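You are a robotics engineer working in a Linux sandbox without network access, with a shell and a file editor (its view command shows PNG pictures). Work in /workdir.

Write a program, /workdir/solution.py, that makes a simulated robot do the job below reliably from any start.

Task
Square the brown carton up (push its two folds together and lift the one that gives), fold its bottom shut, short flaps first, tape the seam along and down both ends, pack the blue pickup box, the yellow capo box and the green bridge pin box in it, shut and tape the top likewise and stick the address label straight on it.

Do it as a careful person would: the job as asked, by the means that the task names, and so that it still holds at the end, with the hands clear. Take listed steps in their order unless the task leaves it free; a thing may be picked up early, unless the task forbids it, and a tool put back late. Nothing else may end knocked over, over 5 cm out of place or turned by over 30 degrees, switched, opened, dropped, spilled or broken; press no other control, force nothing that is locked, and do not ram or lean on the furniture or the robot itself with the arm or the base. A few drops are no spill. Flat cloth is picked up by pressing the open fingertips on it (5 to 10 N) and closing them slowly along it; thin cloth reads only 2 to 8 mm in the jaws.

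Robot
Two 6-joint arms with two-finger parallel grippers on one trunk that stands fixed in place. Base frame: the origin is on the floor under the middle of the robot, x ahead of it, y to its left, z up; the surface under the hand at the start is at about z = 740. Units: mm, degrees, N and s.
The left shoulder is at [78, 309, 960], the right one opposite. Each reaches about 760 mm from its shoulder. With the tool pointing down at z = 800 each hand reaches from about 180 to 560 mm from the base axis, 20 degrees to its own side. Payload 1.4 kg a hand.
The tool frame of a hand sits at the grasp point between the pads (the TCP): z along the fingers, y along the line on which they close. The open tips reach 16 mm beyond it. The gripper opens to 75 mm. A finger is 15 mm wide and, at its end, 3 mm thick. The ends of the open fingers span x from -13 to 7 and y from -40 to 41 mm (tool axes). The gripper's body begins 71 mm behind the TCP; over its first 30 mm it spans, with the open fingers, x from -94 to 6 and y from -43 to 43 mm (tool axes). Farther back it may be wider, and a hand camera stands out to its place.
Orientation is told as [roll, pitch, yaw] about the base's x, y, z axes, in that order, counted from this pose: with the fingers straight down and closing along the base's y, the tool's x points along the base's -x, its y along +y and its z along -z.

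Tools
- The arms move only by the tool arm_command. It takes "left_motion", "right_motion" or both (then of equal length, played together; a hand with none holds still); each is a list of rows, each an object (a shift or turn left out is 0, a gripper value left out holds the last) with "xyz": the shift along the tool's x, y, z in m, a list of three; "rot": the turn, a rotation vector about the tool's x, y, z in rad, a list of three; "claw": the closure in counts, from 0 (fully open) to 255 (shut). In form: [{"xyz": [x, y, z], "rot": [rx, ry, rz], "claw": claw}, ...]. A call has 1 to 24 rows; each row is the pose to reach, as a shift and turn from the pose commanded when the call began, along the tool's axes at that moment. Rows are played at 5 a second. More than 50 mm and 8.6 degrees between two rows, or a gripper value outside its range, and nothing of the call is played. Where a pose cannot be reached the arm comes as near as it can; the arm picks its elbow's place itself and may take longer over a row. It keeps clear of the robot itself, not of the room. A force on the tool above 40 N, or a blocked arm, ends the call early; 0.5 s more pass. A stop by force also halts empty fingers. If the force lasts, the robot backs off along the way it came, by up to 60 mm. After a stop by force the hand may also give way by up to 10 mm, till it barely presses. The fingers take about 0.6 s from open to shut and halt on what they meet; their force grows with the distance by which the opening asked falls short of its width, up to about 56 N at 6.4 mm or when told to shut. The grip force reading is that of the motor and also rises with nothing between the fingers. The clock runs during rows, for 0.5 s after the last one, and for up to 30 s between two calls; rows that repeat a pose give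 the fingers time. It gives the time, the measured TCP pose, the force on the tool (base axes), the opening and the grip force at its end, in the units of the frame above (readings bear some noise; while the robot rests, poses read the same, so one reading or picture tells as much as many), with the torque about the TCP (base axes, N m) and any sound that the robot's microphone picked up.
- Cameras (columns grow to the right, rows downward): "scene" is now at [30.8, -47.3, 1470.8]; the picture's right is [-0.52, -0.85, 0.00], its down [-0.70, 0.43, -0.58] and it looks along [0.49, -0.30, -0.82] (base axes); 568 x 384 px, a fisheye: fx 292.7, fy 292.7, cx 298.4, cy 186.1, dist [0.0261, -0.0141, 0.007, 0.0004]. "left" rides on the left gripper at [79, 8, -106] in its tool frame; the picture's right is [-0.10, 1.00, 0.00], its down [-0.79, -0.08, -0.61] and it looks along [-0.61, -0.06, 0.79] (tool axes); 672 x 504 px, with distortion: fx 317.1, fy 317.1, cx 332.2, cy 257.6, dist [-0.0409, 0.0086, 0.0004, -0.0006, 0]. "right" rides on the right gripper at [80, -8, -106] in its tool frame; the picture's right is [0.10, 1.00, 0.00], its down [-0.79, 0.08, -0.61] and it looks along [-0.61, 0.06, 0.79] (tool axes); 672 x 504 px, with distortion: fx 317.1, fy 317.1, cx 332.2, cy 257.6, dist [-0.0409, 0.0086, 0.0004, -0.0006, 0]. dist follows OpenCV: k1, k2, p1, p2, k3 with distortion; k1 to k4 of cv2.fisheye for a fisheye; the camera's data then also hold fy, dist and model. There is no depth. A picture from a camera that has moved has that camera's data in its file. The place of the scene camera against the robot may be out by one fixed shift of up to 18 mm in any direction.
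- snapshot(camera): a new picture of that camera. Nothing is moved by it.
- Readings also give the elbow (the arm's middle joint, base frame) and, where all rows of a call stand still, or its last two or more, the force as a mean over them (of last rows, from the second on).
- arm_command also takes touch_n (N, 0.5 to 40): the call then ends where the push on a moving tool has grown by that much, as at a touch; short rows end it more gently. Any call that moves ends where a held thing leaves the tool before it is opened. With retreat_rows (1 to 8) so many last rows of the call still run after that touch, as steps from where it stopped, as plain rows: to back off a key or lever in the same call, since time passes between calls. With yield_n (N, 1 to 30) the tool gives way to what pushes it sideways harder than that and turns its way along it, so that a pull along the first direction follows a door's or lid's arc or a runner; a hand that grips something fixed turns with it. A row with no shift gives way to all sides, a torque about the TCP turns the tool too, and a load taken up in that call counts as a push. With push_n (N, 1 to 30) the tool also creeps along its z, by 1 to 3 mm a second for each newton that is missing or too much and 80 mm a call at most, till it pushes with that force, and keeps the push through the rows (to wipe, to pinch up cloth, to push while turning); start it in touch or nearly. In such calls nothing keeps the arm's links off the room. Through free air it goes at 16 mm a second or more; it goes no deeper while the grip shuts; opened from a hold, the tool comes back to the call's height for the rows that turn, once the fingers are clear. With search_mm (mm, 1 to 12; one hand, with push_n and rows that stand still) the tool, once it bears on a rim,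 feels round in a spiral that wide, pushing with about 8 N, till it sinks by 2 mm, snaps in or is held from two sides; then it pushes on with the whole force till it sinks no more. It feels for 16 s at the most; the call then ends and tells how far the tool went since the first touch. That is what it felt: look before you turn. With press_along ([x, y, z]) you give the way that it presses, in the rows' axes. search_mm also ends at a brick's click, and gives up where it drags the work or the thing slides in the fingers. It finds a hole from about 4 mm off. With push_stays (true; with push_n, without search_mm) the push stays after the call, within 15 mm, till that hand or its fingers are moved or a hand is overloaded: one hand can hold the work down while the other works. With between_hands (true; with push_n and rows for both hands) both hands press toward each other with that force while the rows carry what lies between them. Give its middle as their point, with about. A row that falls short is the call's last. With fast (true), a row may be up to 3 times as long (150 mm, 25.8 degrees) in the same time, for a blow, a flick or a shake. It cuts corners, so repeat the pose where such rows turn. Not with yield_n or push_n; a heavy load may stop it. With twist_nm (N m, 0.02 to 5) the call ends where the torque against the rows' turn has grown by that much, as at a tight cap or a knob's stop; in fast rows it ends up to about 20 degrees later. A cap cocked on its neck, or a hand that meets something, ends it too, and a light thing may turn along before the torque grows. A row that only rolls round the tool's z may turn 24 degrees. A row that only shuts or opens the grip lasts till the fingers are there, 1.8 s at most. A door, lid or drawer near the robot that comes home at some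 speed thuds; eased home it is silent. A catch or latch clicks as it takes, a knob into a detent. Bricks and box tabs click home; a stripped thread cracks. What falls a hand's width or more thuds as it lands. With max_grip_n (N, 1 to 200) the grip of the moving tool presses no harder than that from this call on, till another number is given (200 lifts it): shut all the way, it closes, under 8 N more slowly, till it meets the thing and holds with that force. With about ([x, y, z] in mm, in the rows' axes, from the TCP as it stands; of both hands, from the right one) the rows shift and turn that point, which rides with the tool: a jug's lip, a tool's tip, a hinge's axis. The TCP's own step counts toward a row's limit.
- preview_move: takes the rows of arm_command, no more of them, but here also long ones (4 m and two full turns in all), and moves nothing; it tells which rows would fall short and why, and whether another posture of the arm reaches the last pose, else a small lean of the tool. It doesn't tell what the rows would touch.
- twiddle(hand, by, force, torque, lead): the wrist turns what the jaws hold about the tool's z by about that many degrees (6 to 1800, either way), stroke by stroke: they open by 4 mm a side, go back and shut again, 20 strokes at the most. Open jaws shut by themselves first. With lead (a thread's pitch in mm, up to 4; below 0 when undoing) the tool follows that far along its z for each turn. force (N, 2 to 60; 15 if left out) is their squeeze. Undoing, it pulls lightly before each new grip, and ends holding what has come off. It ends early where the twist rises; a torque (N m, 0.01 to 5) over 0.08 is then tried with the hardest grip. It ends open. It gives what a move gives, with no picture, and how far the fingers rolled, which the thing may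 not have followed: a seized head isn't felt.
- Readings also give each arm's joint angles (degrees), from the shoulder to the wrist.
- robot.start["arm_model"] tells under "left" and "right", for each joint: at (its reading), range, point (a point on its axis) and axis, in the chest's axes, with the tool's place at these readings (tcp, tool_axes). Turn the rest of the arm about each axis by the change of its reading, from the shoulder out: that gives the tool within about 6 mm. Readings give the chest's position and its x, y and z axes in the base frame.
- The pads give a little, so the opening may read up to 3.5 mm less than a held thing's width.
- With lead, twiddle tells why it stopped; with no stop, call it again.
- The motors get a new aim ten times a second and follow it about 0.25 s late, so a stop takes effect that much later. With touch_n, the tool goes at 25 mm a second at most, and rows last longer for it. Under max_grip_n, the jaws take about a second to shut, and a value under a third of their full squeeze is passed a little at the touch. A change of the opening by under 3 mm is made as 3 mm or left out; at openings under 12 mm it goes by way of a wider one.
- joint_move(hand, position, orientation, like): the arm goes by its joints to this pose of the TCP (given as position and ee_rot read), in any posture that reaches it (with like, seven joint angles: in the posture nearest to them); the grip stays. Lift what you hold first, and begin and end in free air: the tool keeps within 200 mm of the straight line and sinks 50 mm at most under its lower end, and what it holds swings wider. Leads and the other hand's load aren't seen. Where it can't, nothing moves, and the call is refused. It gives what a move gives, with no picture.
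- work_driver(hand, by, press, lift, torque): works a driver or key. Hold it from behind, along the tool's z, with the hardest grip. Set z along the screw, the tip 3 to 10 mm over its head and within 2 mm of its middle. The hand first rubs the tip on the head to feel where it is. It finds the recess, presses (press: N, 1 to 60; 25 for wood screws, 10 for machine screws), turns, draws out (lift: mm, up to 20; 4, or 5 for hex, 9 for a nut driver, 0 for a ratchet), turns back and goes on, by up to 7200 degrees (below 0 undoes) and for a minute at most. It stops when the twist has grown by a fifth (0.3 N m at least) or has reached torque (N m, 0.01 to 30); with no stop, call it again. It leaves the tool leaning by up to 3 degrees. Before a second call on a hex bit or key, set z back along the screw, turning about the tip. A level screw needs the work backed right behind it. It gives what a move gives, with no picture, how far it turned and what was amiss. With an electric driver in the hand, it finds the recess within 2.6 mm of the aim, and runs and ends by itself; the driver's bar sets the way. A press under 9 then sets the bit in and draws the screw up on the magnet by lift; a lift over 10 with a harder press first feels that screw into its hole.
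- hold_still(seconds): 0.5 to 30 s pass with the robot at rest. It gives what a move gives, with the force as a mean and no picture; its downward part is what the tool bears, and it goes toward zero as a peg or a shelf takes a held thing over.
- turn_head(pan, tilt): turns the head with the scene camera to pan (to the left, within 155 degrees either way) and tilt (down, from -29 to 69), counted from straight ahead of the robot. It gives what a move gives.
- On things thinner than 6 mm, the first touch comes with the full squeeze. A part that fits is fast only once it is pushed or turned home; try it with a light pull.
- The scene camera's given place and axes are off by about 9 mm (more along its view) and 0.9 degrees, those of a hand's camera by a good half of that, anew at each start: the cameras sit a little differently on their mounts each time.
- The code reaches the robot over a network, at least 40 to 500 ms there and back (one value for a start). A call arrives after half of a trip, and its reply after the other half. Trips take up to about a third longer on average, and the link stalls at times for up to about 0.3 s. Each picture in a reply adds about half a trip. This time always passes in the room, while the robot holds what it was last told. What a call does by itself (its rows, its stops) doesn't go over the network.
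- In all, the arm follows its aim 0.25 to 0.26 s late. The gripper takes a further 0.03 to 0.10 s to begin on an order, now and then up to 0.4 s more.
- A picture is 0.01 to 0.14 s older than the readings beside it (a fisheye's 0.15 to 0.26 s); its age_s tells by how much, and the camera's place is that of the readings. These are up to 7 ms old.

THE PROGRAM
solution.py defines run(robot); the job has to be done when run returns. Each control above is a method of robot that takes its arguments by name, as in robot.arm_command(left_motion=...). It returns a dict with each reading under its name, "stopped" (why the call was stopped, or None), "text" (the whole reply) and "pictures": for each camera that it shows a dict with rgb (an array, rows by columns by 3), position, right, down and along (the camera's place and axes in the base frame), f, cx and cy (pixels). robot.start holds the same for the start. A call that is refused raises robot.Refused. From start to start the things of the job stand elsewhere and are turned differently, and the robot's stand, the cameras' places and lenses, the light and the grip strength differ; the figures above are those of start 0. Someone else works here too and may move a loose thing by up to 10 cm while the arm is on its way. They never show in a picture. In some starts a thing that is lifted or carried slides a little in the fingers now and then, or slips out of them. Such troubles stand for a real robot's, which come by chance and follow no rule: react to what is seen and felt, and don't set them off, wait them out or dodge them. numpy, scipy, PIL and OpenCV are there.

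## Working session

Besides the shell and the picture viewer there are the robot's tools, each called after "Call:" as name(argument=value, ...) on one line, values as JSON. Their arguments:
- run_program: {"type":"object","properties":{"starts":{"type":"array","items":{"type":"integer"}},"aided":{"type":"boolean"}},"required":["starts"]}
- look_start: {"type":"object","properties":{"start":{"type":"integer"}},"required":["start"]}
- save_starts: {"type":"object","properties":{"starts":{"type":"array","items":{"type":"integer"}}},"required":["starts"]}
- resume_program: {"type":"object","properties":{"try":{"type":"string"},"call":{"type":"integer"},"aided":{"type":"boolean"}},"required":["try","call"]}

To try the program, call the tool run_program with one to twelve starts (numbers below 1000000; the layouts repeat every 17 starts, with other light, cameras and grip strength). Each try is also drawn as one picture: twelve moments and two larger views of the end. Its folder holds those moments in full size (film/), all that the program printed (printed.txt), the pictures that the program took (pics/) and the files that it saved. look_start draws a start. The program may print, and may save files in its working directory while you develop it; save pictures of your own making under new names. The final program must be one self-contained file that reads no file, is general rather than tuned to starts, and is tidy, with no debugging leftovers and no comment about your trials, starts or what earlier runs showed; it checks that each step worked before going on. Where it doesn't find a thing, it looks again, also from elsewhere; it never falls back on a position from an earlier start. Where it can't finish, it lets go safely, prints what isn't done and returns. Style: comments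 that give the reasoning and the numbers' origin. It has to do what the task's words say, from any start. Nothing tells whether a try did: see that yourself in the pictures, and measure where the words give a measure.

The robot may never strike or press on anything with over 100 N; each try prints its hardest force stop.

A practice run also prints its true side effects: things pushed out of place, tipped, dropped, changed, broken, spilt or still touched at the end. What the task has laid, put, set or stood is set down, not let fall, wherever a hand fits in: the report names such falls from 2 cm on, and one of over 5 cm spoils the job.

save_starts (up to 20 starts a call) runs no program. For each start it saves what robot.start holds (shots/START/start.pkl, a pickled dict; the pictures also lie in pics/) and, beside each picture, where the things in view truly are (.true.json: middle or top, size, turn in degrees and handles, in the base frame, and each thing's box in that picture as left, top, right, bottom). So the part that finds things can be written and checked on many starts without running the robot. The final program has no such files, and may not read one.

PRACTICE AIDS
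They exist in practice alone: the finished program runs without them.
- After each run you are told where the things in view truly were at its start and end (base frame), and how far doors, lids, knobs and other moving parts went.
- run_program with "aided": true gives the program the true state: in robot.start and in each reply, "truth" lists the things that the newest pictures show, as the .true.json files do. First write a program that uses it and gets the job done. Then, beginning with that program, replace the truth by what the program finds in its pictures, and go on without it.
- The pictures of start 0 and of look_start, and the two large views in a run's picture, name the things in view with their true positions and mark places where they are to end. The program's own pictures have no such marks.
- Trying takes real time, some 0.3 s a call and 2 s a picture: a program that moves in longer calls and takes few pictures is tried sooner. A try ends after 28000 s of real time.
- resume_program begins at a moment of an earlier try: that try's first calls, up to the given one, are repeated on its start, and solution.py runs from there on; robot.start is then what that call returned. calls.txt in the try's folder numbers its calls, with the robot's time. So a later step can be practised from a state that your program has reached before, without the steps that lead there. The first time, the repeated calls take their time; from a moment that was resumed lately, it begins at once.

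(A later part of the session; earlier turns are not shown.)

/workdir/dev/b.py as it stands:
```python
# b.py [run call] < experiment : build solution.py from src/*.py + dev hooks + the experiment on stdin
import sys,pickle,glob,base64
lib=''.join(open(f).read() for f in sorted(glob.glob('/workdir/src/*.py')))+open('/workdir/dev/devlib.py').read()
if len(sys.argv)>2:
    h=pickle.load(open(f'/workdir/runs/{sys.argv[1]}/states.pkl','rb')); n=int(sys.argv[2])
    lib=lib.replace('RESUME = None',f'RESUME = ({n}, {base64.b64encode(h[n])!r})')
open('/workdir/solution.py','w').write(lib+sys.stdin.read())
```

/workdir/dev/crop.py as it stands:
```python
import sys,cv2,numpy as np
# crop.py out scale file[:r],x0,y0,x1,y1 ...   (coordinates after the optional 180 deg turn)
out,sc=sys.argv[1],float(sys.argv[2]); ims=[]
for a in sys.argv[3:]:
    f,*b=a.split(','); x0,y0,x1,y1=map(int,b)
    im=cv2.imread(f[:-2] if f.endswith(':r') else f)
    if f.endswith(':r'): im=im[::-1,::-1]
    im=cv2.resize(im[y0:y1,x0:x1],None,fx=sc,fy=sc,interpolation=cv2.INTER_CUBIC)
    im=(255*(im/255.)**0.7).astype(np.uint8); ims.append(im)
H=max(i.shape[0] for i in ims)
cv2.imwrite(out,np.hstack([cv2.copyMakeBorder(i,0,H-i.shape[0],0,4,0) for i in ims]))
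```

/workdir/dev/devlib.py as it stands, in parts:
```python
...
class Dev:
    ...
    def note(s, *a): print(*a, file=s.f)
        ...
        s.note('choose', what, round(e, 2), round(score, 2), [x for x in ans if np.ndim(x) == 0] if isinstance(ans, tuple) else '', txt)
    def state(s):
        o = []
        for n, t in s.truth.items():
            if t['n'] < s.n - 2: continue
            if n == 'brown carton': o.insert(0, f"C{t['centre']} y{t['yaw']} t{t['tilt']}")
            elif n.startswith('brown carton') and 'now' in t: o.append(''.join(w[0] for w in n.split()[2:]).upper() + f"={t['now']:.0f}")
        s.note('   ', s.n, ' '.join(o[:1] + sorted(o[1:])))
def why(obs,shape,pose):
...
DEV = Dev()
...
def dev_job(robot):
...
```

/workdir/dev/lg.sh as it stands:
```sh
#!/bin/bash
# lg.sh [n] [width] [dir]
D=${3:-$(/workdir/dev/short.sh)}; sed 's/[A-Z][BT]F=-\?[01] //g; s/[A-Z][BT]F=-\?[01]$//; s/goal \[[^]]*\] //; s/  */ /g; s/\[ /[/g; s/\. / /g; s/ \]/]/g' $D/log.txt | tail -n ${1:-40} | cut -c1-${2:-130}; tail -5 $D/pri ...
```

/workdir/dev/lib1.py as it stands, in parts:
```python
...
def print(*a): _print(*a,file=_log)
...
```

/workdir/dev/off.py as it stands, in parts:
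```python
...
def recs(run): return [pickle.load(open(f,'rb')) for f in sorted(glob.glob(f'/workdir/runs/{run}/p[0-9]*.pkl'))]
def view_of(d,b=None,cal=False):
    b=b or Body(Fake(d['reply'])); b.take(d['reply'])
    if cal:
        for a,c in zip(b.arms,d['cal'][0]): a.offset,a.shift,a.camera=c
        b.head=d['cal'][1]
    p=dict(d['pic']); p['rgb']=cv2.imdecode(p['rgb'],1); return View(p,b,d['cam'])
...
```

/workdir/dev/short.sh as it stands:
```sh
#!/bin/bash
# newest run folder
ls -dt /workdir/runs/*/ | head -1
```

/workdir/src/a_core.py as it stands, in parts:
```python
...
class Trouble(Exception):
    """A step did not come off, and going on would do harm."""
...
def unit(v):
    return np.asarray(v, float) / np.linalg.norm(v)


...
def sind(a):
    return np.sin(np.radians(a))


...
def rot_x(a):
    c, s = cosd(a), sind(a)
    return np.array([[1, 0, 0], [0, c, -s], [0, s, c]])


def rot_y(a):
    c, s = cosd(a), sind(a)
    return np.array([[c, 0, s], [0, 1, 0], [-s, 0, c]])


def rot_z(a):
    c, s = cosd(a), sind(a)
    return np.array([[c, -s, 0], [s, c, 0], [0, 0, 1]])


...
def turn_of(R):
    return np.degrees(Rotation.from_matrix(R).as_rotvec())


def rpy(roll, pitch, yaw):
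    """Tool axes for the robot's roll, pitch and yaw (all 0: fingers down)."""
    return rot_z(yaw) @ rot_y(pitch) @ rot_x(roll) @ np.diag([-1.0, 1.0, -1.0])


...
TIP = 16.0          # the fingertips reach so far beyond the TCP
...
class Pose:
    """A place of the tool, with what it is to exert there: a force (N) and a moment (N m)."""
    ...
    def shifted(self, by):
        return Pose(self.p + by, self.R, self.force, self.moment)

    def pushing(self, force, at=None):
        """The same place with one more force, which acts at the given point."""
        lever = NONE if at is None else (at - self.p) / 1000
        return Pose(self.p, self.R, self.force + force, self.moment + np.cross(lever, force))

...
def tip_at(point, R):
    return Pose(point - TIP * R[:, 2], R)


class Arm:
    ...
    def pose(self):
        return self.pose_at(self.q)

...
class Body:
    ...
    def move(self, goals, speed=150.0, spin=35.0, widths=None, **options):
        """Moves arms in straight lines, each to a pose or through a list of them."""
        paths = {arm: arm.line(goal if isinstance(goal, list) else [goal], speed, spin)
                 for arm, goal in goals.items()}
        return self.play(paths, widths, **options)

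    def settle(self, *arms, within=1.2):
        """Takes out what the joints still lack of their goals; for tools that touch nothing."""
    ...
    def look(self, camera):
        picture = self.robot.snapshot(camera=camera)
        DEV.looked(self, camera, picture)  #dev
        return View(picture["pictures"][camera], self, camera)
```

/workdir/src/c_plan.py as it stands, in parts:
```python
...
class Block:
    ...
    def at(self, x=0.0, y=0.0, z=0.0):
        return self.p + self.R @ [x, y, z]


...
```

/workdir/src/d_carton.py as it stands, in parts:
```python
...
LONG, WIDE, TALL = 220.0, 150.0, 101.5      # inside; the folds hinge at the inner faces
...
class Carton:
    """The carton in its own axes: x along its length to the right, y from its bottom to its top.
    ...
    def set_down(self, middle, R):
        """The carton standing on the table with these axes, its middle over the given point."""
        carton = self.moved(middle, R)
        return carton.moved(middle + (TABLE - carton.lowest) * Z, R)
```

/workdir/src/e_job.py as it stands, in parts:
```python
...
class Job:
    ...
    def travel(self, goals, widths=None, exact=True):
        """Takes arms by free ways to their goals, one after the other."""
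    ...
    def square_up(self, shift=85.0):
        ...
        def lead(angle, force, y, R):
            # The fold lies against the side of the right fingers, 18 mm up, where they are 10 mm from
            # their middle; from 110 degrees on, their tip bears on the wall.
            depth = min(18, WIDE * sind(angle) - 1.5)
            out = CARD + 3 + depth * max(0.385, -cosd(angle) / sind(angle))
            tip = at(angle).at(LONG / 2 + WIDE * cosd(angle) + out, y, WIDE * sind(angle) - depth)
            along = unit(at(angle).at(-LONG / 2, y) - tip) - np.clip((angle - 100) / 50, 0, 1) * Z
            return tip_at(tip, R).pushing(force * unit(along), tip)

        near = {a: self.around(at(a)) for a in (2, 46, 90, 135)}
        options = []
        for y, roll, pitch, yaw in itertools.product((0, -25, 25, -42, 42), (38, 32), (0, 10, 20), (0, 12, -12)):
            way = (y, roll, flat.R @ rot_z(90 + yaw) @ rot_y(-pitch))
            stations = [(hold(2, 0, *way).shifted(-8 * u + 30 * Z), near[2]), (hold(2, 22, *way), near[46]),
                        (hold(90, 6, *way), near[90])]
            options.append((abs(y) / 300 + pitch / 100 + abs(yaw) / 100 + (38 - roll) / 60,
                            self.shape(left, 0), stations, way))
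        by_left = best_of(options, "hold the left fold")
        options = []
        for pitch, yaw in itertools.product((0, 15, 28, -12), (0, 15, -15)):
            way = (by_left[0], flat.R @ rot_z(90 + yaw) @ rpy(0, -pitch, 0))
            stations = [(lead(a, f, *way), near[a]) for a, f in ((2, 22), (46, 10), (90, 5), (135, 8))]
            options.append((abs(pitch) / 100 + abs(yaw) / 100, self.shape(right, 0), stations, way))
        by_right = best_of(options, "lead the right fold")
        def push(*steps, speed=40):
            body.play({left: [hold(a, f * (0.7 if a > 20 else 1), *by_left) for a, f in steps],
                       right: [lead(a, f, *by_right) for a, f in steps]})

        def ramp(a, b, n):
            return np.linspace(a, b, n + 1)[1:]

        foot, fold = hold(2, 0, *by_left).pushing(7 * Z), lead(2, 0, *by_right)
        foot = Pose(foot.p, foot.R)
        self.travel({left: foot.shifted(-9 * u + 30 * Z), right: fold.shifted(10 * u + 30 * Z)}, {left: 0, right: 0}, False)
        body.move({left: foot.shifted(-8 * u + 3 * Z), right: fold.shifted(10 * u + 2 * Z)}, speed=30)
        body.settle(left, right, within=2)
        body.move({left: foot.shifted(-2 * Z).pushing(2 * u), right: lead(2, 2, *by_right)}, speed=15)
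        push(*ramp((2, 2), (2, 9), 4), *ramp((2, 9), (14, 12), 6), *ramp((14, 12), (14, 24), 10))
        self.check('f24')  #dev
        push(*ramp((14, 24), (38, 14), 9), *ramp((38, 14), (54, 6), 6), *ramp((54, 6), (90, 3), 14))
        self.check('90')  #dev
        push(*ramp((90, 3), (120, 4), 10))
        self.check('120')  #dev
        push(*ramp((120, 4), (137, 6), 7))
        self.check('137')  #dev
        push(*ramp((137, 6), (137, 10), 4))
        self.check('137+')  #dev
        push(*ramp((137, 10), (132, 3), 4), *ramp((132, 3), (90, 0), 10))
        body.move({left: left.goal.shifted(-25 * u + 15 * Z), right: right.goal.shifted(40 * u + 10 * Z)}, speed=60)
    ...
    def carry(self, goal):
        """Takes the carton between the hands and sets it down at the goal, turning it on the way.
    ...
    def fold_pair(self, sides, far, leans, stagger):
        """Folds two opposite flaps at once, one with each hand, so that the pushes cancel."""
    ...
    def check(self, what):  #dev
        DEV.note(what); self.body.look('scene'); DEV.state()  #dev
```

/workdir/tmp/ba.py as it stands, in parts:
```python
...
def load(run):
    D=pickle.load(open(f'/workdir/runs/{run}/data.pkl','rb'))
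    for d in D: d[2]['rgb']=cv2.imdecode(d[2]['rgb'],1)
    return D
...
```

Call:
run_program(starts=[11], aided=true)

```text
start 11: the program ran to its end; ended at 130 s after 70 calls; force stops 0; side effects: none; picture: runs/034_start11/film.png
truly, at the start (base frame, mm): brown carton middle [386.0, -157.0, 742.0], turned -86.0 degrees; blue pickup box middle [261.0, 81.0, 758.0], turned 111.0 degrees; brown carton inside top [342.0, -160.0, 818.0], turned -86.0 degrees; yellow capo box middle [411.0, 72.0, 754.0], turned 136.0 degrees; green bridge pin box middle [453.0, 190.0, 753.0], turned 128.0 degrees; address label middle [584.0, 97.0, 815.0], turned -85.0 degrees; knurled brass nut middle [256.0, 400.0, 756.0], turned -90.0 degrees; chrome dome knob middle [310.0, 410.0, 749.0], turned -90.0 degrees; knurled brass nut middle [256.0, 350.0, 756.0], turned -90.0 degrees; new potentiometer middle [363.0, 417.0, 758.0], turned -90.0 degrees; chrome dome knob middle [310.0, 350.0, 749.0], turned -90.0 degrees; nut rail middle [256.0, 350.0, 747.0], turned -90.0 degrees; brown carton left bottom flap middle [299.0, -128.0, 748.0], turned to 0.0 degrees (shut 90.0, open 0.0); brown carton front bottom flap middle [298.0, -163.0, 742.0], turned to 0.0 degrees (shut 90.0, open 0.0); new potentiometer middle [363.0, 349.0, 758.0], turned -90.0 degrees; knurled brass nut middle [256.0, 300.0, 756.0], turned -90.0 degrees
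truly, at the end (base frame, mm): brown carton middle [403.0, -198.0, 742.0], turned -82.0 degrees; blue pickup box middle [261.0, 81.0, 758.0], turned 111.0 degrees; brown carton inside top [359.0, -204.0, 818.0], turned -82.0 degrees; yellow capo box middle [411.0, 72.0, 754.0], turned 135.0 degrees; green bridge pin box middle [453.0, 190.0, 753.0], turned 128.0 degrees; address label middle [584.0, 97.0, 815.0], turned -85.0 degrees; brown carton left bottom flap middle [314.0, -175.0, 748.0], turned to 0.2 degrees (shut 90.0, open 0.0); brown carton front bottom flap middle [315.0, -211.0, 742.0], turned to 0.1 degrees (shut 90.0, open 0.0); brown carton left top flap middle [482.0, -150.0, 748.0], turned to 0.2 degrees (shut 90.0, open 0.0); brown carton left wall middle [398.0, -163.0, 748.0], turned to 2.0 degrees (shut 90.0, open 0.0); brown carton front top flap middle [491.0, -185.0, 742.0], turned to 0.1 degrees (shut 90.0, open 0.0); brown carton back bottom flap middle [337.0, -359.0, 751.0], turned to 0.5 degrees (shut 90.0, open 0.0); carton leaflet middle [675.0, -206.0, 873.0], turned -86.0 degrees; brown carton back wall middle [425.0, -346.0, 751.0], turned to 178.0 degrees (shut 90.0, open 0.0); brown carton back top flap middle [513.0, -333.0, 751.0], turned to 0.5 degrees (shut 90.0, open 0.0); label feeder middle [610.0, 99.0, 777.0], turned -85.0 degrees
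truly, parts that move: brown carton left bottom flap turns from 90 (shut) to 0 (open) degrees: 0 at the start, 0 to 0.2 on the way, 0.2 at the end; brown carton front bottom flap turns from 90 (shut) to 0 (open) degrees: 0 at the start, 0 to 0.1 on the way, 0.1 at the end; brown carton back bottom flap turns from 90 (shut) to 0 (open) degrees: 0 at the start, 0 to 0.5 on the way, 0.5 at the end; brown carton left wall turns from 90 (shut) to 0 (open) degrees: 2 at the start, 2 to 2.1 on the way, 2 at the end; brown carton left top flap turns from 90 (shut) to 0 (open) degrees: 0 at the start, 0 to 0.2 on the way, 0.2 at the end; brown carton front top flap turns from 90 (shut) to 0 (open) degrees: 0 at the start, 0 to 0.1 on the way, 0.1 at the end; brown carton back wall turns from 90 (shut) to 0 (open) degrees: 178 at the start, 178 to 178 on the way, 178 at the end; brown carton back top flap turns from 90 (shut) to 0 (open) degrees: 0 at the start, 0 to 0.5 on the way, 0.5 at the end
```

```bash
cd /workdir; dev/lg.sh 80 150 | grep -v "^route\|^choose"
```

```text
2 l err [0.2 0.7 1.4] [0.1 0.2 -0.3] F [0 0 0.] [0.6, -0.8, 0.5] w 75.2
2 r err [0.1 2.2 1.3] [0.2 -0 -0.1] F [0 0 0.] [0.2, -1.4, -0.3] w 75.2
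f24
 11 C[386.0, -156.0, 747.0] y-86.0 t3 BW=178 LW=2
90
 14 C[397.0, -187.0, 786.0] y-85.0 t24 BW=178 LW=2
120
 16 C[399.0, -185.0, 788.0] y-83.0 t25 BW=178 LW=2
17 STOP stopped in row 4 (right hand): the arm was blocked (hand on something outside); the commanded pose is now the measured one ["left joints allow
137
 18 C[403.0, -194.0, 742.0] y-82.0 t0 BW=178 LW=2
137+
 20 C[404.0, -199.0, 742.0] y-82.0 t0 BW=178 LW=2
released
 23 C[403.0, -198.0, 742.0] y-82.0 t0 BW=178 LW=2
(45, 20) (48, -20, -45)
gripped
 32 C[403.0, -198.0, 742.0] y-82.0 t0 BW=178 LW=2
lifted
 34 C[403.0, -198.0, 742.0] y-82.0 t0 BW=178 LW=2
turned
 36 C[403.0, -198.0, 742.0] y-82.0 t0 BW=178 LW=2
down
 38 C[403.0, -198.0, 742.0] y-82.0 t0 BW=178 LW=2
let go
 41 C[403.0, -198.0, 742.0] y-82.0 t0 BW=178 LW=2
at 90
 50 C[403.0, -198.0, 742.0] y-82.0 t0 BW=178 LW=2
far
 52 C[403.0, -198.0, 742.0] y-82.0 t0 BW=178 LW=2
far+
 54 C[403.0, -198.0, 742.0] y-82.0 t0 BW=178 LW=2
released
 56 C[403.0, -198.0, 742.0] y-82.0 t0 BW=178 LW=2
at 90
 64 C[403.0, -198.0, 742.0] y-82.0 t0 BW=178 LW=2
far
 66 C[403.0, -198.0, 742.0] y-82.0 t0 BW=178 LW=2
far+
 68 C[403.0, -198.0, 742.0] y-82.0 t0 BW=178 LW=2
released
 70 C[403.0, -198.0, 742.0] y-82.0 t0 BW=178 LW=2
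```

```bash
cd /workdir; grep -h "choose" runs/033*/log.txt runs/034*/log.txt | head -4; python dev/b.py <<'E'
def run(robot):
    job=dev_job(robot); DEV.quiet=True; body=job.body; left,right=body.arms
    job.carton=Carton([386,-157,743.5],rot_z(-86),2)
    first=True
    for roll,pitch,yaw,w,rroll,lift,down in [(38,0,0,0,0,25,7),(28,0,0,0,0,25,7),(44,10,0,0,0,25,7),(38,15,15,0,0,25,7),(30,10,10,0,0,25,7),(20,0,0,16,0,25,7),(35,0,0,16,0,25,7),(30,0,0,0,12,25,7),(30,0,0,0,0,60,7),(30,0,0,0,0,25,14),(30,0,0,0,-12,25,7)]:
        c=DEV.truth['brown carton']; flat=job.carton=Carton([*c['centre'][:2],743.5],rot_z(c['yaw']),2); u=flat.R[:,0]
        RL=flat.R@rot_z(90+yaw)@rot_y(-pitch)@rpy(-roll,0,0); RR=flat.R@rot_z(90)@rpy(rroll,0,0)
        tl=flat.at(-114,0,-0.5); tr=flat.at(LONG/2+WIDE+7,0,1.5)
        foot=tip_at(tl,RL).shifted(-np.sign(RL[2,1])*-RL[:,1]*w/2); fold=tip_at(tr,RR)
        G={left: foot.shifted(-9 * u + 30 * Z), right: fold.shifted(10 * u + 30 * Z)}
        if first: job.travel(G,{left:0,right:0},False); first=False
        body.move(G,widths={left:w})
        body.move({left: foot.shifted(-8 * u + 3 * Z), right: fold.shifted(10 * u + 2 * Z)}, speed=30)
        body.settle(left, right, within=2)
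        body.move({left: foot.shifted(-7*u-1*Z).pushing(-3*Z), right: fold.shifted(6*u)}, speed=15)
        body.move({left: foot.shifted(-2 * Z).pushing(2 * u-4*Z), right: fold.pushing(-2*u)}, speed=15)
        def P(f,h):
            t=tr+h*Z; d=unit(t-tl)
            return {left:foot.pushing(f*u-down*Z,tl),right:tip_at(t,RR).pushing(-f*d,t)}
        body.move(P(9,0)); body.move(P(10,lift),speed=25); o=[]
        for f in (10,14,18,22,26,30,34):
            ok=body.move(P(f,lift)); body.look('scene'); T=DEV.truth; a=180-T['brown carton back wall']['now']
            o.append(f"{f}:{a:.0f}/{T['brown carton']['tilt']}")
            if a>5 or not ok: break
        DEV.note((roll,pitch,yaw,w,rroll,lift,down),*o,'ltip',(left.pose.p+TIP*left.pose.R[:,2]-flat.p)@flat.R)
        body.move(P(8,lift)); body.move(P(4,0),speed=30); body.move({left:foot.shifted(Z),right:fold}); body.move({left: foot.shifted(-9 * u + 30 * Z), right: fold.shifted(10 * u + 30 * Z)},speed=50)
        body.look('scene'); DEV.state()
E
```

```text
choose hold the left fold 0.86 0.76
choose lead the right fold 0.63 0.63
choose hold the left fold 1.0 0.92 [-25, 38] 
choose lead the right fold 0.93 0.93 [-25] 
```

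Call:
run_program(starts=[11], aided=true)

```text
start 11: the program crashed; ended at 199 s after 163 calls; force stops 0; side effects: order carton is still touched; picture: runs/035_start11/film.png
truly, at the start (base frame, mm): brown carton middle [386.0, -157.0, 742.0], turned -86.0 degrees; blue pickup box middle [261.0, 81.0, 758.0], turned 111.0 degrees; brown carton inside top [342.0, -160.0, 818.0], turned -86.0 degrees; yellow capo box middle [411.0, 72.0, 754.0], turned 136.0 degrees; green bridge pin box middle [453.0, 190.0, 753.0], turned 128.0 degrees; address label middle [584.0, 97.0, 815.0], turned -85.0 degrees; knurled brass nut middle [256.0, 400.0, 756.0], turned -90.0 degrees; chrome dome knob middle [310.0, 410.0, 749.0], turned -90.0 degrees; knurled brass nut middle [256.0, 350.0, 756.0], turned -90.0 degrees; new potentiometer middle [363.0, 417.0, 758.0], turned -90.0 degrees; chrome dome knob middle [310.0, 350.0, 749.0], turned -90.0 degrees; nut rail middle [256.0, 350.0, 747.0], turned -90.0 degrees; brown carton left bottom flap middle [299.0, -128.0, 748.0], turned to 0.0 degrees (shut 90.0, open 0.0); brown carton front bottom flap middle [298.0, -163.0, 742.0], turned to 0.0 degrees (shut 90.0, open 0.0); new potentiometer middle [363.0, 349.0, 758.0], turned -90.0 degrees; knurled brass nut middle [256.0, 300.0, 756.0], turned -90.0 degrees
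truly, at the end (base frame, mm): brown carton middle [313.0, -62.0, 757.0], turned -137.0 degrees; blue pickup box middle [259.0, 112.0, 758.0], turned 115.0 degrees; brown carton inside top [292.0, -38.0, 840.0], turned -137.0 degrees; yellow capo box middle [415.0, 80.0, 754.0], turned 137.0 degrees; green bridge pin box middle [453.0, 190.0, 753.0], turned 128.0 degrees; address label middle [584.0, 97.0, 815.0], turned -85.0 degrees; brown carton left wall middle [339.0, -39.0, 762.0], turned to 2.0 degrees (shut 90.0, open 0.0); brown carton right top flap middle [235.0, -250.0, 750.0], turned to 2.2 degrees (shut 90.0, open 0.0); brown carton left bottom flap middle [282.0, 22.0, 779.0], turned to -4.0 degrees (shut 90.0, open 0.0); brown carton left top flap middle [397.0, -100.0, 752.0], turned to -4.8 degrees (shut 90.0, open 0.0); brown carton back top flap middle [264.0, -230.0, 755.0], turned to -1.9 degrees (shut 90.0, open 0.0); brown carton front bottom flap middle [253.0, 2.0, 774.0], turned to 4.7 degrees (shut 90.0, open 0.0); brown carton front top flap middle [373.0, -127.0, 746.0], turned to 5.5 degrees (shut 90.0, open 0.0); brown carton back wall middle [204.0, -165.0, 768.0], turned to 178.0 degrees (shut 90.0, open 0.0); label feeder middle [610.0, 99.0, 777.0], turned -85.0 degrees; brown carton back bottom flap middle [145.0, -101.0, 783.0], turned to -1.1 degrees (shut 90.0, open 0.0)
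truly, parts that move: brown carton left bottom flap turns from 90 (shut) to 0 (open) degrees: 0 at the start, -11.8 to 0 on the way, -4 at the end; brown carton front bottom flap turns from 90 (shut) to 0 (open) degrees: 0 at the start, 0 to 13.1 on the way, 4.7 at the end; brown carton back bottom flap turns from 90 (shut) to 0 (open) degrees: 0 at the start, -5.5 to 7.1 on the way, -1.1 at the end; brown carton left top flap turns from 90 (shut) to 0 (open) degrees: 0 at the start, -8.2 to 0 on the way, -4.8 at the end; brown carton left wall turns from 90 (shut) to 0 (open) degrees: 2 at the start, 2 to 12.5 on the way, 2 at the end; brown carton front top flap turns from 90 (shut) to 0 (open) degrees: 0 at the start, 0 to 9.4 on the way, 5.5 at the end; brown carton back wall turns from 90 (shut) to 0 (open) degrees: 178 at the start, 167.5 to 178 on the way, 178 at the end; brown carton back top flap turns from 90 (shut) to 0 (open) degrees: 0 at the start, -6.7 to 0 on the way, -1.9 at the end
Traceback (most recent call last):
  File "solution.py", line 1042, in run
    body.move({left: foot.shifted(-8 * u + 3 * Z), right: fold.shifted(10 * u + 2 * Z)}, speed=30)
    ~~~~~~~~~^^^^^^^^^^^^^^^^^^^^^^^^^^^^^^^^^^^^^^^^^^^^^^^^^^^^^^^^^^^^^^^^^^^^^^^^^^^^^^^^^^^^^
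  File "solution.py", line 291, in move
    return self.play(paths, widths, **options)
           ~~~~~~~~~^^^^^^^^^^^^^^^^^^^^^^^^^^
  File "solution.py", line 263, in play
    raise Trouble(f"the {arm.name} arm cannot reach")
<run_path>.Trouble: the right arm cannot reach
```

```bash
cd /workdir; dev/lg.sh 80 150 | grep -v "^route\|^choose"
```

```text
2 l err [0.2 0.7 1.4] [0.1 0.2 -0.3] F [0 0 0.] [0.6, -0.8, 0.5] w 75.2
2 r err [0.1 2.2 1.3] [0.2 -0 -0.1] F [0 0 0.] [0.2, -1.4, -0.3] w 75.2
(38, 0, 0, 0, 0, 25, 7) 10:2/3 14:2/4 18:2/4 22:12/0 ltip [-107.2 -4.5 1.7]
 26 C[386.0, -151.0, 742.0] y-86.0 t0 BW=178 LW=2
(28, 0, 0, 0, 0, 25, 7) 10:2/3 14:2/4 18:2/4 22:2/4 26:12/0 ltip [-107.4 -2.2 0.8]
 47 C[384.0, -144.0, 742.0] y-87.0 t0 BW=178 LW=2 
(44, 10, 0, 0, 0, 25, 7) 10:2/3 14:2/4 18:12/0 ltip [-114.7 -3.3 0.7]
 68 C[386.0, -133.0, 742.0] y-87.0 t0 BW=178 LW=2
(38, 15, 15, 0, 0, 25, 7) 10:2/3 14:2/4 18:2/4 22:2/4 26:12/0 ltip [-111.9 -4.3 2.5]
 92 C[382.0, -119.0, 758.0] y-88.0 t5 BW=178 LW=2 
(30, 10, 10, 0, 0, 25, 7) 10:4/3 14:12/0 ltip [-113.7 -1.5 -0.1]
 111 C[358.0, -99.0, 756.0] y-95.0 t4 BW=178 LW=2 
(20, 0, 0, 16, 0, 25, 7) 10:8/9 ltip [-103.4 0.3 3]
 128 C[338.0, -103.0, 758.0] y-109.0 t8 BTF=-2 BW=178 FBF=4 FTF=2 LBF=-3 LTF=-2 LW=2
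(35, 0, 0, 16, 0, 25, 7) 10:7/8 ltip [-111.4 1 5.3]
 145 C[332.0, -77.0, 759.0] y-117.0 t8 BTF=-2 BW=178 FTF=2 LTF=-2 LW=2
146 TEXT ["right hand out of reach, approached as far as the arm can: row 3 (row 3: the arm would meet the robot's body; short by 4.0 mm and 1.0 degre
147 TEXT ["right hand out of reach, approached as far as the arm can: row 1 (row 1: the arm would meet the robot's body; short by 9.0 mm and 1.0 degre
148 TEXT ["right hand out of reach, approached as far as the arm can: row 1 (row 1: the arm would meet the robot's body; short by 27.0 mm and 1.0 degr
149 TEXT ["right hand out of reach, approached as far as the arm can: row 1 (row 1: the arm would meet the robot's body; short by 28.0 mm and 1.0 degr
150 TEXT ["right hand out of reach, approached as far as the arm can: row 1 (row 1: the arm would meet the robot's body; short by 26.0 mm and 1.0 degr
151 TEXT ["right hand out of reach, approached as far as the arm can: row 1 (row 1: the arm would meet the robot's body; short by 24.0 mm and 1.0 degr
(30, 0, 0, 0, 12, 25, 7) 10:6/8 ltip [-86.3 16.2 2.4]
 162 C[311.0, -69.0, 756.0] y-135.0 t9 BTF=-2 BW=178 FBF=6 FTF=6 LBF=-5 LTF=-6 LW=2
163 TEXT ["right hand out of reach, approached as far as the arm can: row 1 (row 1: the arm would meet the robot's body; short by 21.0 mm and 4.0 degr
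    return self.play(paths, widths, **options)
           ~~~~~~~~~^^^^^^^^^^^^^^^^^^^^^^^^^^
  File "solution.py", line 263, in play
    raise Trouble(f"the {arm.name} arm cannot reach")
<run_path>.Trouble: the right arm cannot reach
```

```bash
cd /workdir
python - <<'E'
s=open('src/e_job.py').read()
s=s.replace("(38, 32), (0, 10, 20), (0, 12, -12))","(43, 37, 31), (0, 10, 20), (0, 12, -12))").replace("(38 - roll) / 60","(43 - roll) / 40")
a=s.index("        push(*ramp((2, 2), (2, 9), 4)"); b=s.index("        self.check('90')")
s=s[:a]+'''        def span():
            return np.linalg.norm(np.subtract(*(arm.pose.p + TIP * arm.pose.R[:, 2] for arm in body.arms)))

        push(*ramp((2, 2), (2, 10), 4), *ramp((2, 10), (9, 12), 4), (9, 12))
        flat_span, force = span(), 12
        push(*ramp((9, 12), (22, 12), 6))
        for more in (20, 25, 29, 33):
            push(*ramp((22, force), (22, more), 3), (22, more), (22, more))
            force = more
            DEV.note(force, round(span() - flat_span, 1)); self.check('f')  #dev
            if span() < flat_span - 4:      # open to 22 degrees, the folds are 6.5 mm nearer
                break
        else:
            raise Trouble("the carton does not open")
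        push(*ramp((22, force), (38, 14), 7), *ramp((38, 14), (54, 6), 6), *ramp((54, 6), (90, 3), 14))
'''+s[b:]
s=s.replace("f * (0.7 if a > 20 else 1)","f * (0.7 if a > 25 else 1)")
s=s.replace("depth = min(18, WIDE * sind(angle) - 1.5)","depth = np.clip(angle / 5, 4, 18)")
open('src/e_job.py','w').write(s)
E
python dev/b.py <<'E'
def run(robot):
    job=dev_job(robot); DEV.quiet=True
    job.carton=Carton([386,-157,743.5],rot_z(-86),2)
    job.square_up(); c=job.carton
    job.carry(c.set_down(c.middle-60*c.R[:,0],c.R@rot_x(-90)))
    job.fold_pair(("left","right"),135,(30,22,36),0); job.fold_pair(("front","back"),90,(40,30,50),25)
E
```

```text
(no output)
```

Call:
run_program(starts=[11], aided=true)

```text
start 11: the program ran to its end; ended at 131 s after 71 calls; force stops 0; side effects: none; picture: runs/036_start11/film.png
truly, at the start (base frame, mm): brown carton middle [386.0, -157.0, 742.0], turned -86.0 degrees; blue pickup box middle [261.0, 81.0, 758.0], turned 111.0 degrees; brown carton inside top [342.0, -160.0, 818.0], turned -86.0 degrees; yellow capo box middle [411.0, 72.0, 754.0], turned 136.0 degrees; green bridge pin box middle [453.0, 190.0, 753.0], turned 128.0 degrees; address label middle [584.0, 97.0, 815.0], turned -85.0 degrees; knurled brass nut middle [256.0, 400.0, 756.0], turned -90.0 degrees; chrome dome knob middle [310.0, 410.0, 749.0], turned -90.0 degrees; knurled brass nut middle [256.0, 350.0, 756.0], turned -90.0 degrees; new potentiometer middle [363.0, 417.0, 758.0], turned -90.0 degrees; chrome dome knob middle [310.0, 350.0, 749.0], turned -90.0 degrees; nut rail middle [256.0, 350.0, 747.0], turned -90.0 degrees; brown carton left bottom flap middle [299.0, -128.0, 748.0], turned to 0.0 degrees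 (shut 90.0, open 0.0); brown carton front bottom flap middle [298.0, -163.0, 742.0], turned to 0.0 degrees (shut 90.0, open 0.0); new potentiometer middle [363.0, 349.0, 758.0], turned -90.0 degrees; knurled brass nut middle [256.0, 300.0, 756.0], turned -90.0 degrees
truly, at the end (base frame, mm): brown carton middle [406.0, -193.0, 742.0], turned -82.0 degrees; blue pickup box middle [261.0, 81.0, 758.0], turned 111.0 degrees; brown carton inside top [362.0, -199.0, 818.0], turned -82.0 degrees; yellow capo box middle [411.0, 72.0, 754.0], turned 136.0 degrees; green bridge pin box middle [453.0, 190.0, 753.0], turned 128.0 degrees; address label middle [584.0, 97.0, 815.0], turned -85.0 degrees; brown carton left bottom flap middle [318.0, -169.0, 748.0], turned to 0.1 degrees (shut 90.0, open 0.0); brown carton front bottom flap middle [318.0, -205.0, 742.0], turned to 0.1 degrees (shut 90.0, open 0.0); brown carton left top flap middle [486.0, -147.0, 748.0], turned to 0.1 degrees (shut 90.0, open 0.0); brown carton left wall middle [402.0, -158.0, 748.0], turned to 2.0 degrees (shut 90.0, open 0.0); brown carton front top flap middle [495.0, -181.0, 742.0], turned to 0.0 degrees (shut 90.0, open 0.0); brown carton back bottom flap middle [338.0, -353.0, 751.0], turned to 0.5 degrees (shut 90.0, open 0.0); brown carton back wall middle [426.0, -342.0, 751.0], turned to 178.0 degrees (shut 90.0, open 0.0); carton leaflet middle [675.0, -206.0, 873.0], turned -86.0 degrees; brown carton back top flap middle [514.0, -330.0, 751.0], turned to 0.5 degrees (shut 90.0, open 0.0); label feeder middle [610.0, 99.0, 777.0], turned -85.0 degrees
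truly, parts that move: brown carton left bottom flap turns from 90 (shut) to 0 (open) degrees: 0 at the start, 0 to 0.1 on the way, 0.1 at the end; brown carton front bottom flap turns from 90 (shut) to 0 (open) degrees: 0 at the start, -0.1 to 0.1 on the way, 0.1 at the end; brown carton back bottom flap turns from 90 (shut) to 0 (open) degrees: 0 at the start, 0 to 0.5 on the way, 0.5 at the end; brown carton left top flap turns from 90 (shut) to 0 (open) degrees: 0 at the start, 0 to 0.1 on the way, 0.1 at the end; brown carton left wall turns from 90 (shut) to 0 (open) degrees: 2 at the start, 2 to 2.1 on the way, 2 at the end; brown carton front top flap turns from 90 (shut) to 0 (open) degrees: 0 at the start, -0.1 to 0 on the way, 0 at the end; brown carton back wall turns from 90 (shut) to 0 (open) degrees: 178 at the start, 178 to 178 on the way, 178 at the end; brown carton back top flap turns from 90 (shut) to 0 (open) degrees: 0 at the start, 0 to 0.5 on the way, 0.5 at the end
```

```bash
cd /workdir; dev/lg.sh 80 150 | grep -v "^route\|^choose"
```

```text
2 l err [-0.1 0 1.6] [0 0.3 -0.1] F [0 0 0.] [0.5, -0.8, 0.5] w 75.2
2 r err [0.2 3.2 1.1] [0.4 -0.2 -0.1] F [0 0 0.] [0.2, -2.4, 0.0] w 75.2
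20 -5.7
f
 14 C[386.0, -154.0, 756.0] y-86.0 t8 BW=178 LW=2
90
 17 C[399.0, -186.0, 785.0] y-86.0 t23 BW=178 LW=2
120
 19 C[402.0, -185.0, 787.0] y-85.0 t25 BW=178 LW=2
20 STOP stopped in row 5 (right hand): the arm was blocked (hand on something outside); the commanded pose is now the measured one ["left joints allow
137
 21 C[407.0, -194.0, 742.0] y-83.0 t0 BW=178 LW=2
137+
 23 C[407.0, -195.0, 742.0] y-83.0 t0 BW=178 LW=2
released
 26 C[406.0, -193.0, 742.0] y-82.0 t0 BW=178 LW=2
(45, 20) (48, -20, -45)
gripped
 35 C[406.0, -193.0, 742.0] y-82.0 t0 BW=178 LW=2
lifted
 37 C[406.0, -193.0, 742.0] y-82.0 t0 BW=178 LW=2
turned
 39 C[406.0, -193.0, 742.0] y-82.0 t0 BW=178 LW=2
down
 41 C[406.0, -193.0, 742.0] y-82.0 t0 BW=178 LW=2
let go
 44 C[406.0, -193.0, 742.0] y-82.0 t0 BW=178 LW=2
at 90
 51 C[406.0, -193.0, 742.0] y-82.0 t0 BW=178 LW=2
far
 53 C[406.0, -193.0, 742.0] y-82.0 t0 BW=178 LW=2
far+
 55 C[406.0, -193.0, 742.0] y-82.0 t0 BW=178 LW=2
released
 57 C[406.0, -193.0, 742.0] y-82.0 t0 BW=178 LW=2
at 90
 65 C[406.0, -193.0, 742.0] y-82.0 t0 BW=178 LW=2
far
 67 C[406.0, -193.0, 742.0] y-82.0 t0 BW=178 LW=2
far+
 69 C[406.0, -193.0, 742.0] y-82.0 t0 BW=178 LW=2
released
 71 C[406.0, -193.0, 742.0] y-82.0 t0 BW=178 LW=2
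```

```bash
cd /workdir; python - <<'E'
s=open('src/e_job.py').read()
a=s.index("        push(*ramp((2, 2), (2, 10), 4)"); b=s.index("        self.check('90')")
s=s[:a]+'''        push(*ramp((2, 2), (2, 10), 4), *ramp((2, 10), (11, 13), 5), (11, 13), (11, 13))
        flat_span = span()
        for force in (28, 33, 36):
            push(*ramp((11, 13), (13, force), 7), (13, force), (13, force), *ramp((13, force), (24, 18), 4),
                 *ramp((24, 18), (36, 13), 5), (36, 13))
            DEV.note(force, round(span() - flat_span, 1)); self.check('f')  #dev
            if span() < flat_span - 11:     # open to 36 degrees, the folds are 17 mm nearer
                break
            push(*ramp((36, 13), (11, 13), 9))
        else:
            raise Trouble("the carton does not open")
        push(*ramp((36, 13), (54, 6), 6), *ramp((54, 6), (90, 3), 14))
'''+s[b:]
s=s.replace("f * (0.7 if a > 25 else 1)","f * (0.7 if a > 40 else 1)")
s=s.replace("        DEV.note(what); self.body.look('scene'); DEV.state()  #dev","        self.body.look('scene'); DEV.state(what)  #dev")
open('src/e_job.py','w').write(s)
s=open('dev/devlib.py').read()
s=s.replace("def state(s):","def state(s, what=''):").replace("s.note('   ', s.n, ' '.join","s.note('   ', s.n, what, ' '.join")
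open('dev/devlib.py','w').write(s)
E
python dev/b.py <<'E'
def run(robot):
    job=dev_job(robot); DEV.quiet=True
    job.carton=Carton([386,-157,743.5],rot_z(-86),2)
    job.square_up(); c=job.carton
    if DEV.truth['brown carton right wall']['now']<70: return
    job.carry(c.set_down(c.middle-60*c.R[:,0],c.R@rot_x(-90)))
    job.fold_pair(("left","right"),135,(30,22,36),0); job.fold_pair(("front","back"),90,(40,30,50),25)
E
```

```text
(no output)
```

Call:
run_program(starts=[11], aided=true)

```text
start 11: the program ran to its end; ended at 125 s after 67 calls; force stops 1, the hardest at 40 N; side effects: none; picture: runs/037_start11/film.png
truly, at the start (base frame, mm): brown carton middle [386.0, -157.0, 742.0], turned -86.0 degrees; blue pickup box middle [261.0, 81.0, 758.0], turned 111.0 degrees; brown carton inside top [342.0, -160.0, 818.0], turned -86.0 degrees; yellow capo box middle [411.0, 72.0, 754.0], turned 136.0 degrees; green bridge pin box middle [453.0, 190.0, 753.0], turned 128.0 degrees; address label middle [584.0, 97.0, 815.0], turned -85.0 degrees; knurled brass nut middle [256.0, 400.0, 756.0], turned -90.0 degrees; chrome dome knob middle [310.0, 410.0, 749.0], turned -90.0 degrees; knurled brass nut middle [256.0, 350.0, 756.0], turned -90.0 degrees; new potentiometer middle [363.0, 417.0, 758.0], turned -90.0 degrees; chrome dome knob middle [310.0, 350.0, 749.0], turned -90.0 degrees; nut rail middle [256.0, 350.0, 747.0], turned -90.0 degrees; brown carton left bottom flap middle [299.0, -128.0, 748.0], turned to 0.0 degrees (shut 90.0, open 0.0); brown carton front bottom flap middle [298.0, -163.0, 742.0], turned to 0.0 degrees (shut 90.0, open 0.0); new potentiometer middle [363.0, 349.0, 758.0], turned -90.0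 degrees; knurled brass nut middle [256.0, 300.0, 756.0], turned -90.0 degrees
truly, at the end (base frame, mm): brown carton middle [349.0, -151.0, 742.0], turned -75.0 degrees; blue pickup box middle [261.0, 81.0, 758.0], turned 111.0 degrees; yellow capo box middle [411.0, 72.0, 754.0], turned 136.0 degrees; green bridge pin box middle [453.0, 190.0, 753.0], turned 128.0 degrees; address label middle [584.0, 97.0, 815.0], turned -85.0 degrees; brown carton back wall middle [371.0, -234.0, 869.0], turned to 124.7 degrees (shut 90.0, open 0.0); brown carton back bottom flap middle [285.0, -256.0, 869.0], turned to 0.0 degrees (shut 90.0, open 0.0); brown carton back top flap middle [457.0, -212.0, 868.0], turned to 0.9 degrees (shut 90.0, open 0.0); brown carton left top flap middle [414.0, -64.0, 806.0], turned to 1.2 degrees (shut 90.0, open 0.0); brown carton right bottom flap middle [306.0, -322.0, 804.0], turned to -0.0 degrees (shut 90.0, open 0.0); brown carton left wall middle [332.0, -85.0, 806.0], turned to 55.3 degrees (shut 90.0, open 0.0); brown carton left bottom flap middle [250.0, -106.0, 806.0], turned to 0.0 degrees (shut 90.0, open 0.0); brown carton front top flap middle [435.0, -129.0, 743.0], turned to 1.3 degrees (shut 90.0, open 0.0); brown carton front bottom flap middle [263.0, -174.0, 742.0], turned to 0.6 degrees (shut 90.0, open 0.0); carton leaflet middle [675.0, -206.0, 873.0], turned -86.0 degrees; label feeder middle [610.0, 99.0, 777.0], turned -85.0 degrees
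truly, parts that move: brown carton left bottom flap turns from 90 (shut) to 0 (open) degrees: 0 at the start, 0 to 0 on the way, 0 at the end; brown carton front bottom flap turns from 90 (shut) to 0 (open) degrees: 0 at the start, 0 to 0.8 on the way, 0.6 at the end; brown carton back bottom flap turns from 90 (shut) to 0 (open) degrees: 0 at the start, 0 to 0 on the way, 0 at the end; brown carton left top flap turns from 90 (shut) to 0 (open) degrees: 0 at the start, 0 to 7.2 on the way, 1.2 at the end; brown carton left wall turns from 90 (shut) to 0 (open) degrees: 2 at the start, 2 to 135 on the way, 55.3 at the end; brown carton front top flap turns from 90 (shut) to 0 (open) degrees: 0 at the start, 0 to 1.9 on the way, 1.3 at the end; brown carton back wall turns from 90 (shut) to 0 (open) degrees: 178 at the start, 45 to 178 on the way, 124.7 at the end; brown carton back top flap turns from 90 (shut) to 0 (open) degrees: 0 at the start, -3.7 to 6.4 on the way, 0.9 at the end
```

```bash
cd /workdir; dev/lg.sh 80 150 | grep -v "^route\|^choose"
```

```text
2 l err [-0.3 0.8 1.7] [0.2 0.2 -0.2] F [0 0 0.] [0.6, -1.1, 0.4] w 75.2
2 r err [0.8 2.5 1.2] [0.3 -0.2 -0] F [0 0 0.] [0.3, -2.3, 0.1] w 75.2
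28 -15.4
 12 f C[384.0, -154.0, 742.0] y-87.0 t0 BW=146 LW=34 
 14 90 C[392.0, -205.0, 743.0] y-87.0 t1 BW=109 LW=71 
15 STOP stopped in row 4 (left hand): the force on the tool passed its limit at 40 N (the readings are from after the stop); the commanded pose is now
 16 120 C[385.0, -217.0, 744.0] y-86.0 t1 BW=97 LW=83 
 18 137 C[384.0, -235.0, 752.0] y-88.0 t5 BTF=-4 BW=45 LTF=7 LW=135 RW=135
 20 137+ C[384.0, -235.0, 750.0] y-88.0 t5 BTF=-4 BW=45 LTF=7 LW=135 RW=135
 23 released C[385.0, -229.0, 742.0] y-84.0 t0 BW=95 LW=85 RW=85
(45, 20) (48, -20, -45)
 30 gripped C[384.0, -237.0, 742.0] y-83.0 t0 BW=99 LW=82 
 32 lifted C[385.0, -238.0, 754.0] y-82.0 t6 BW=104 LW=76 
 34 turned C[363.0, -186.0, 742.0] y-79.0 t0 BTF=2 BW=98 LW=82 
 36 down C[363.0, -186.0, 743.0] y-79.0 t2 BTF=6 BW=97 FTF=2 LW=83 
 39 let go C[350.0, -152.0, 742.0] y-75.0 t0 BW=131 LW=49 
 47 at 90 C[350.0, -152.0, 742.0] y-75.0 t0 BW=125 LW=55 
 49 far C[350.0, -152.0, 742.0] y-75.0 t0 BW=126 LW=54 
 51 far+ C[349.0, -152.0, 742.0] y-76.0 t0 BW=129 LW=51 
 53 released C[349.0, -151.0, 742.0] y-75.0 t0 BW=125 LW=55 
 61 at 90 C[349.0, -151.0, 742.0] y-75.0 t0 BW=125 LW=55 
 63 far C[349.0, -151.0, 742.0] y-75.0 t0 BW=125 LW=55 
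 65 far+ C[349.0, -151.0, 742.0] y-75.0 t0 BW=125 LW=55 
 67 released C[349.0, -151.0, 742.0] y-75.0 t0 BW=125 LW=55 
```

```bash
cd /workdir; grep -a "choose\|STOP" runs/037*/log.txt | head -4 | cut -c1-900; sed -n 12,17p runs/037*/calls.txt | cut -c1-200; python dev/crop.py tmp/m.png 2.4 runs/037_start11/v014s.jpg,130,60,400,330 runs/037_start11/v016s.jpg,130,60,400,330
```

```text
choose hold the left fold 1.0 0.9 [0, 43] 
choose lead the right fold 0.93 0.93 [0] 
15 STOP stopped in row 4 (left hand): the force on the tool passed its limit at 40 N (the readings are from after the stop); the commanded pose is now the measured one ["left joints allow a turn about the tool's z of: [170.0, -60.0]", "right joints allow a turn about the tool's z of: [130.0, -110.0]"]
choose turn the carton 1.0 0.93 [45, 20] 
12 30.4 s snapshot
13 35.4 s arm_command
14 35.6 s snapshot
15 37.1 s arm_command
16 37.4 s snapshot
17 39.9 s arm_command
```

View /workdir/tmp/m.png

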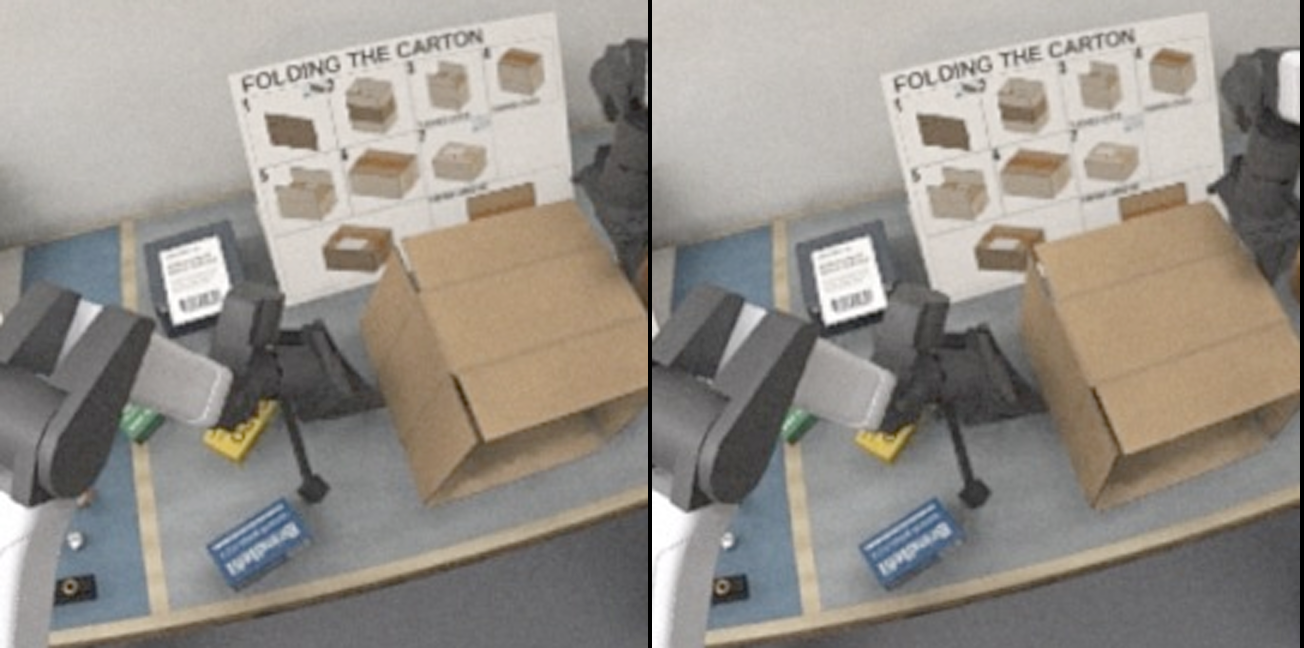

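```bash
cd /workdir; python dev/crop.py tmp/m.png 1.6 runs/037_start11/v030s.jpg,150,40,440,330 runs/037_start11/v032s.jpg,150,40,440,330 runs/037_start11/v034s.jpg,150,40,440,330
cat > tmp/dbg2.py <<'E'
from off import *
H=pickle.load(open('/workdir/runs/037_start11/states.pkl','rb'))
for d in recs('037_start11'):
    if d['n'] in (30,32,34):
        v=view_of(d,cal=True); st=pickle.loads(H[d['n']-1])
        for a,s in zip(v.body.arms,st['arms']):
            g=Pose(**s['goal'][1]); print(d['n'],a.name,'goal',g.p,'err',a.pose.p-g.p,turn_of(a.pose.R@g.R.T),'F',g.force,d['reply'][a.name+'_contact_force'],'q',a.q.round(), 'z',g.R[:,2].round(2).tolist())
E
dev/py tmp/dbg2.py
```

```text
30 left goal [ 384.4 -118.8  819.2] err [-1.1 -4.2  6.3] [-1.  -1.  -0.6] F [ 0.6 -8.   0.6] [-1.3, 8.9, 2.2] q [ 50.  41. 126. -59.  71. -54.] z [0.3, -0.89, -0.34]
30 right goal [ 397.3 -377.2  828.1] err [-1.1  3.1 -0. ] [ 0.7  0.5 -0.4] F [-0.6  8.   0.6] [1.7, -9.5, -1.4] q [-39.  41. 109.  51.  45.  91.] z [0.2, 0.71, -0.67]
32 left goal [ 384.4 -118.8  841.2] err [-0.9 -9.1 10.8] [-2.4 -1.7 -1.2] F [ 0.6 -8.   0.6] [-1.9, 5.4, -0.8] q [ 50.  37. 126. -57.  70. -54.] z [0.3, -0.89, -0.34]
32 right goal [ 397.3 -377.2  850.1] err [0.9 2.5 0.9] [ 1.4  0.8 -0.5] F [-0.6  8.   0.6] [1.1, -6.2, 0.0] q [-39.  39. 107.  56.  45.  91.] z [0.2, 0.71, -0.67]
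34 left goal [380.2 -58.9 886.3] err [  6.5 -23.8  39.5] [-6.7 -9.5 -3.3] F [ 0.6 -8.   0.6] [-0.2, -1.3, 4.0] q [31. 39. 96. -9. 18.  1.] z [-0.27, -0.93, -0.24]
34 right goal [ 392.5 -317.4  898.2] err [-8.5 20.6 14.8] [6.4 2.  0.8] F [-0.6  8.   0.6] [-0.3, -1.1, 3.8] q [-29.  23. 118.  58.  38. 101.] z [0.2, 0.71, -0.67]
```

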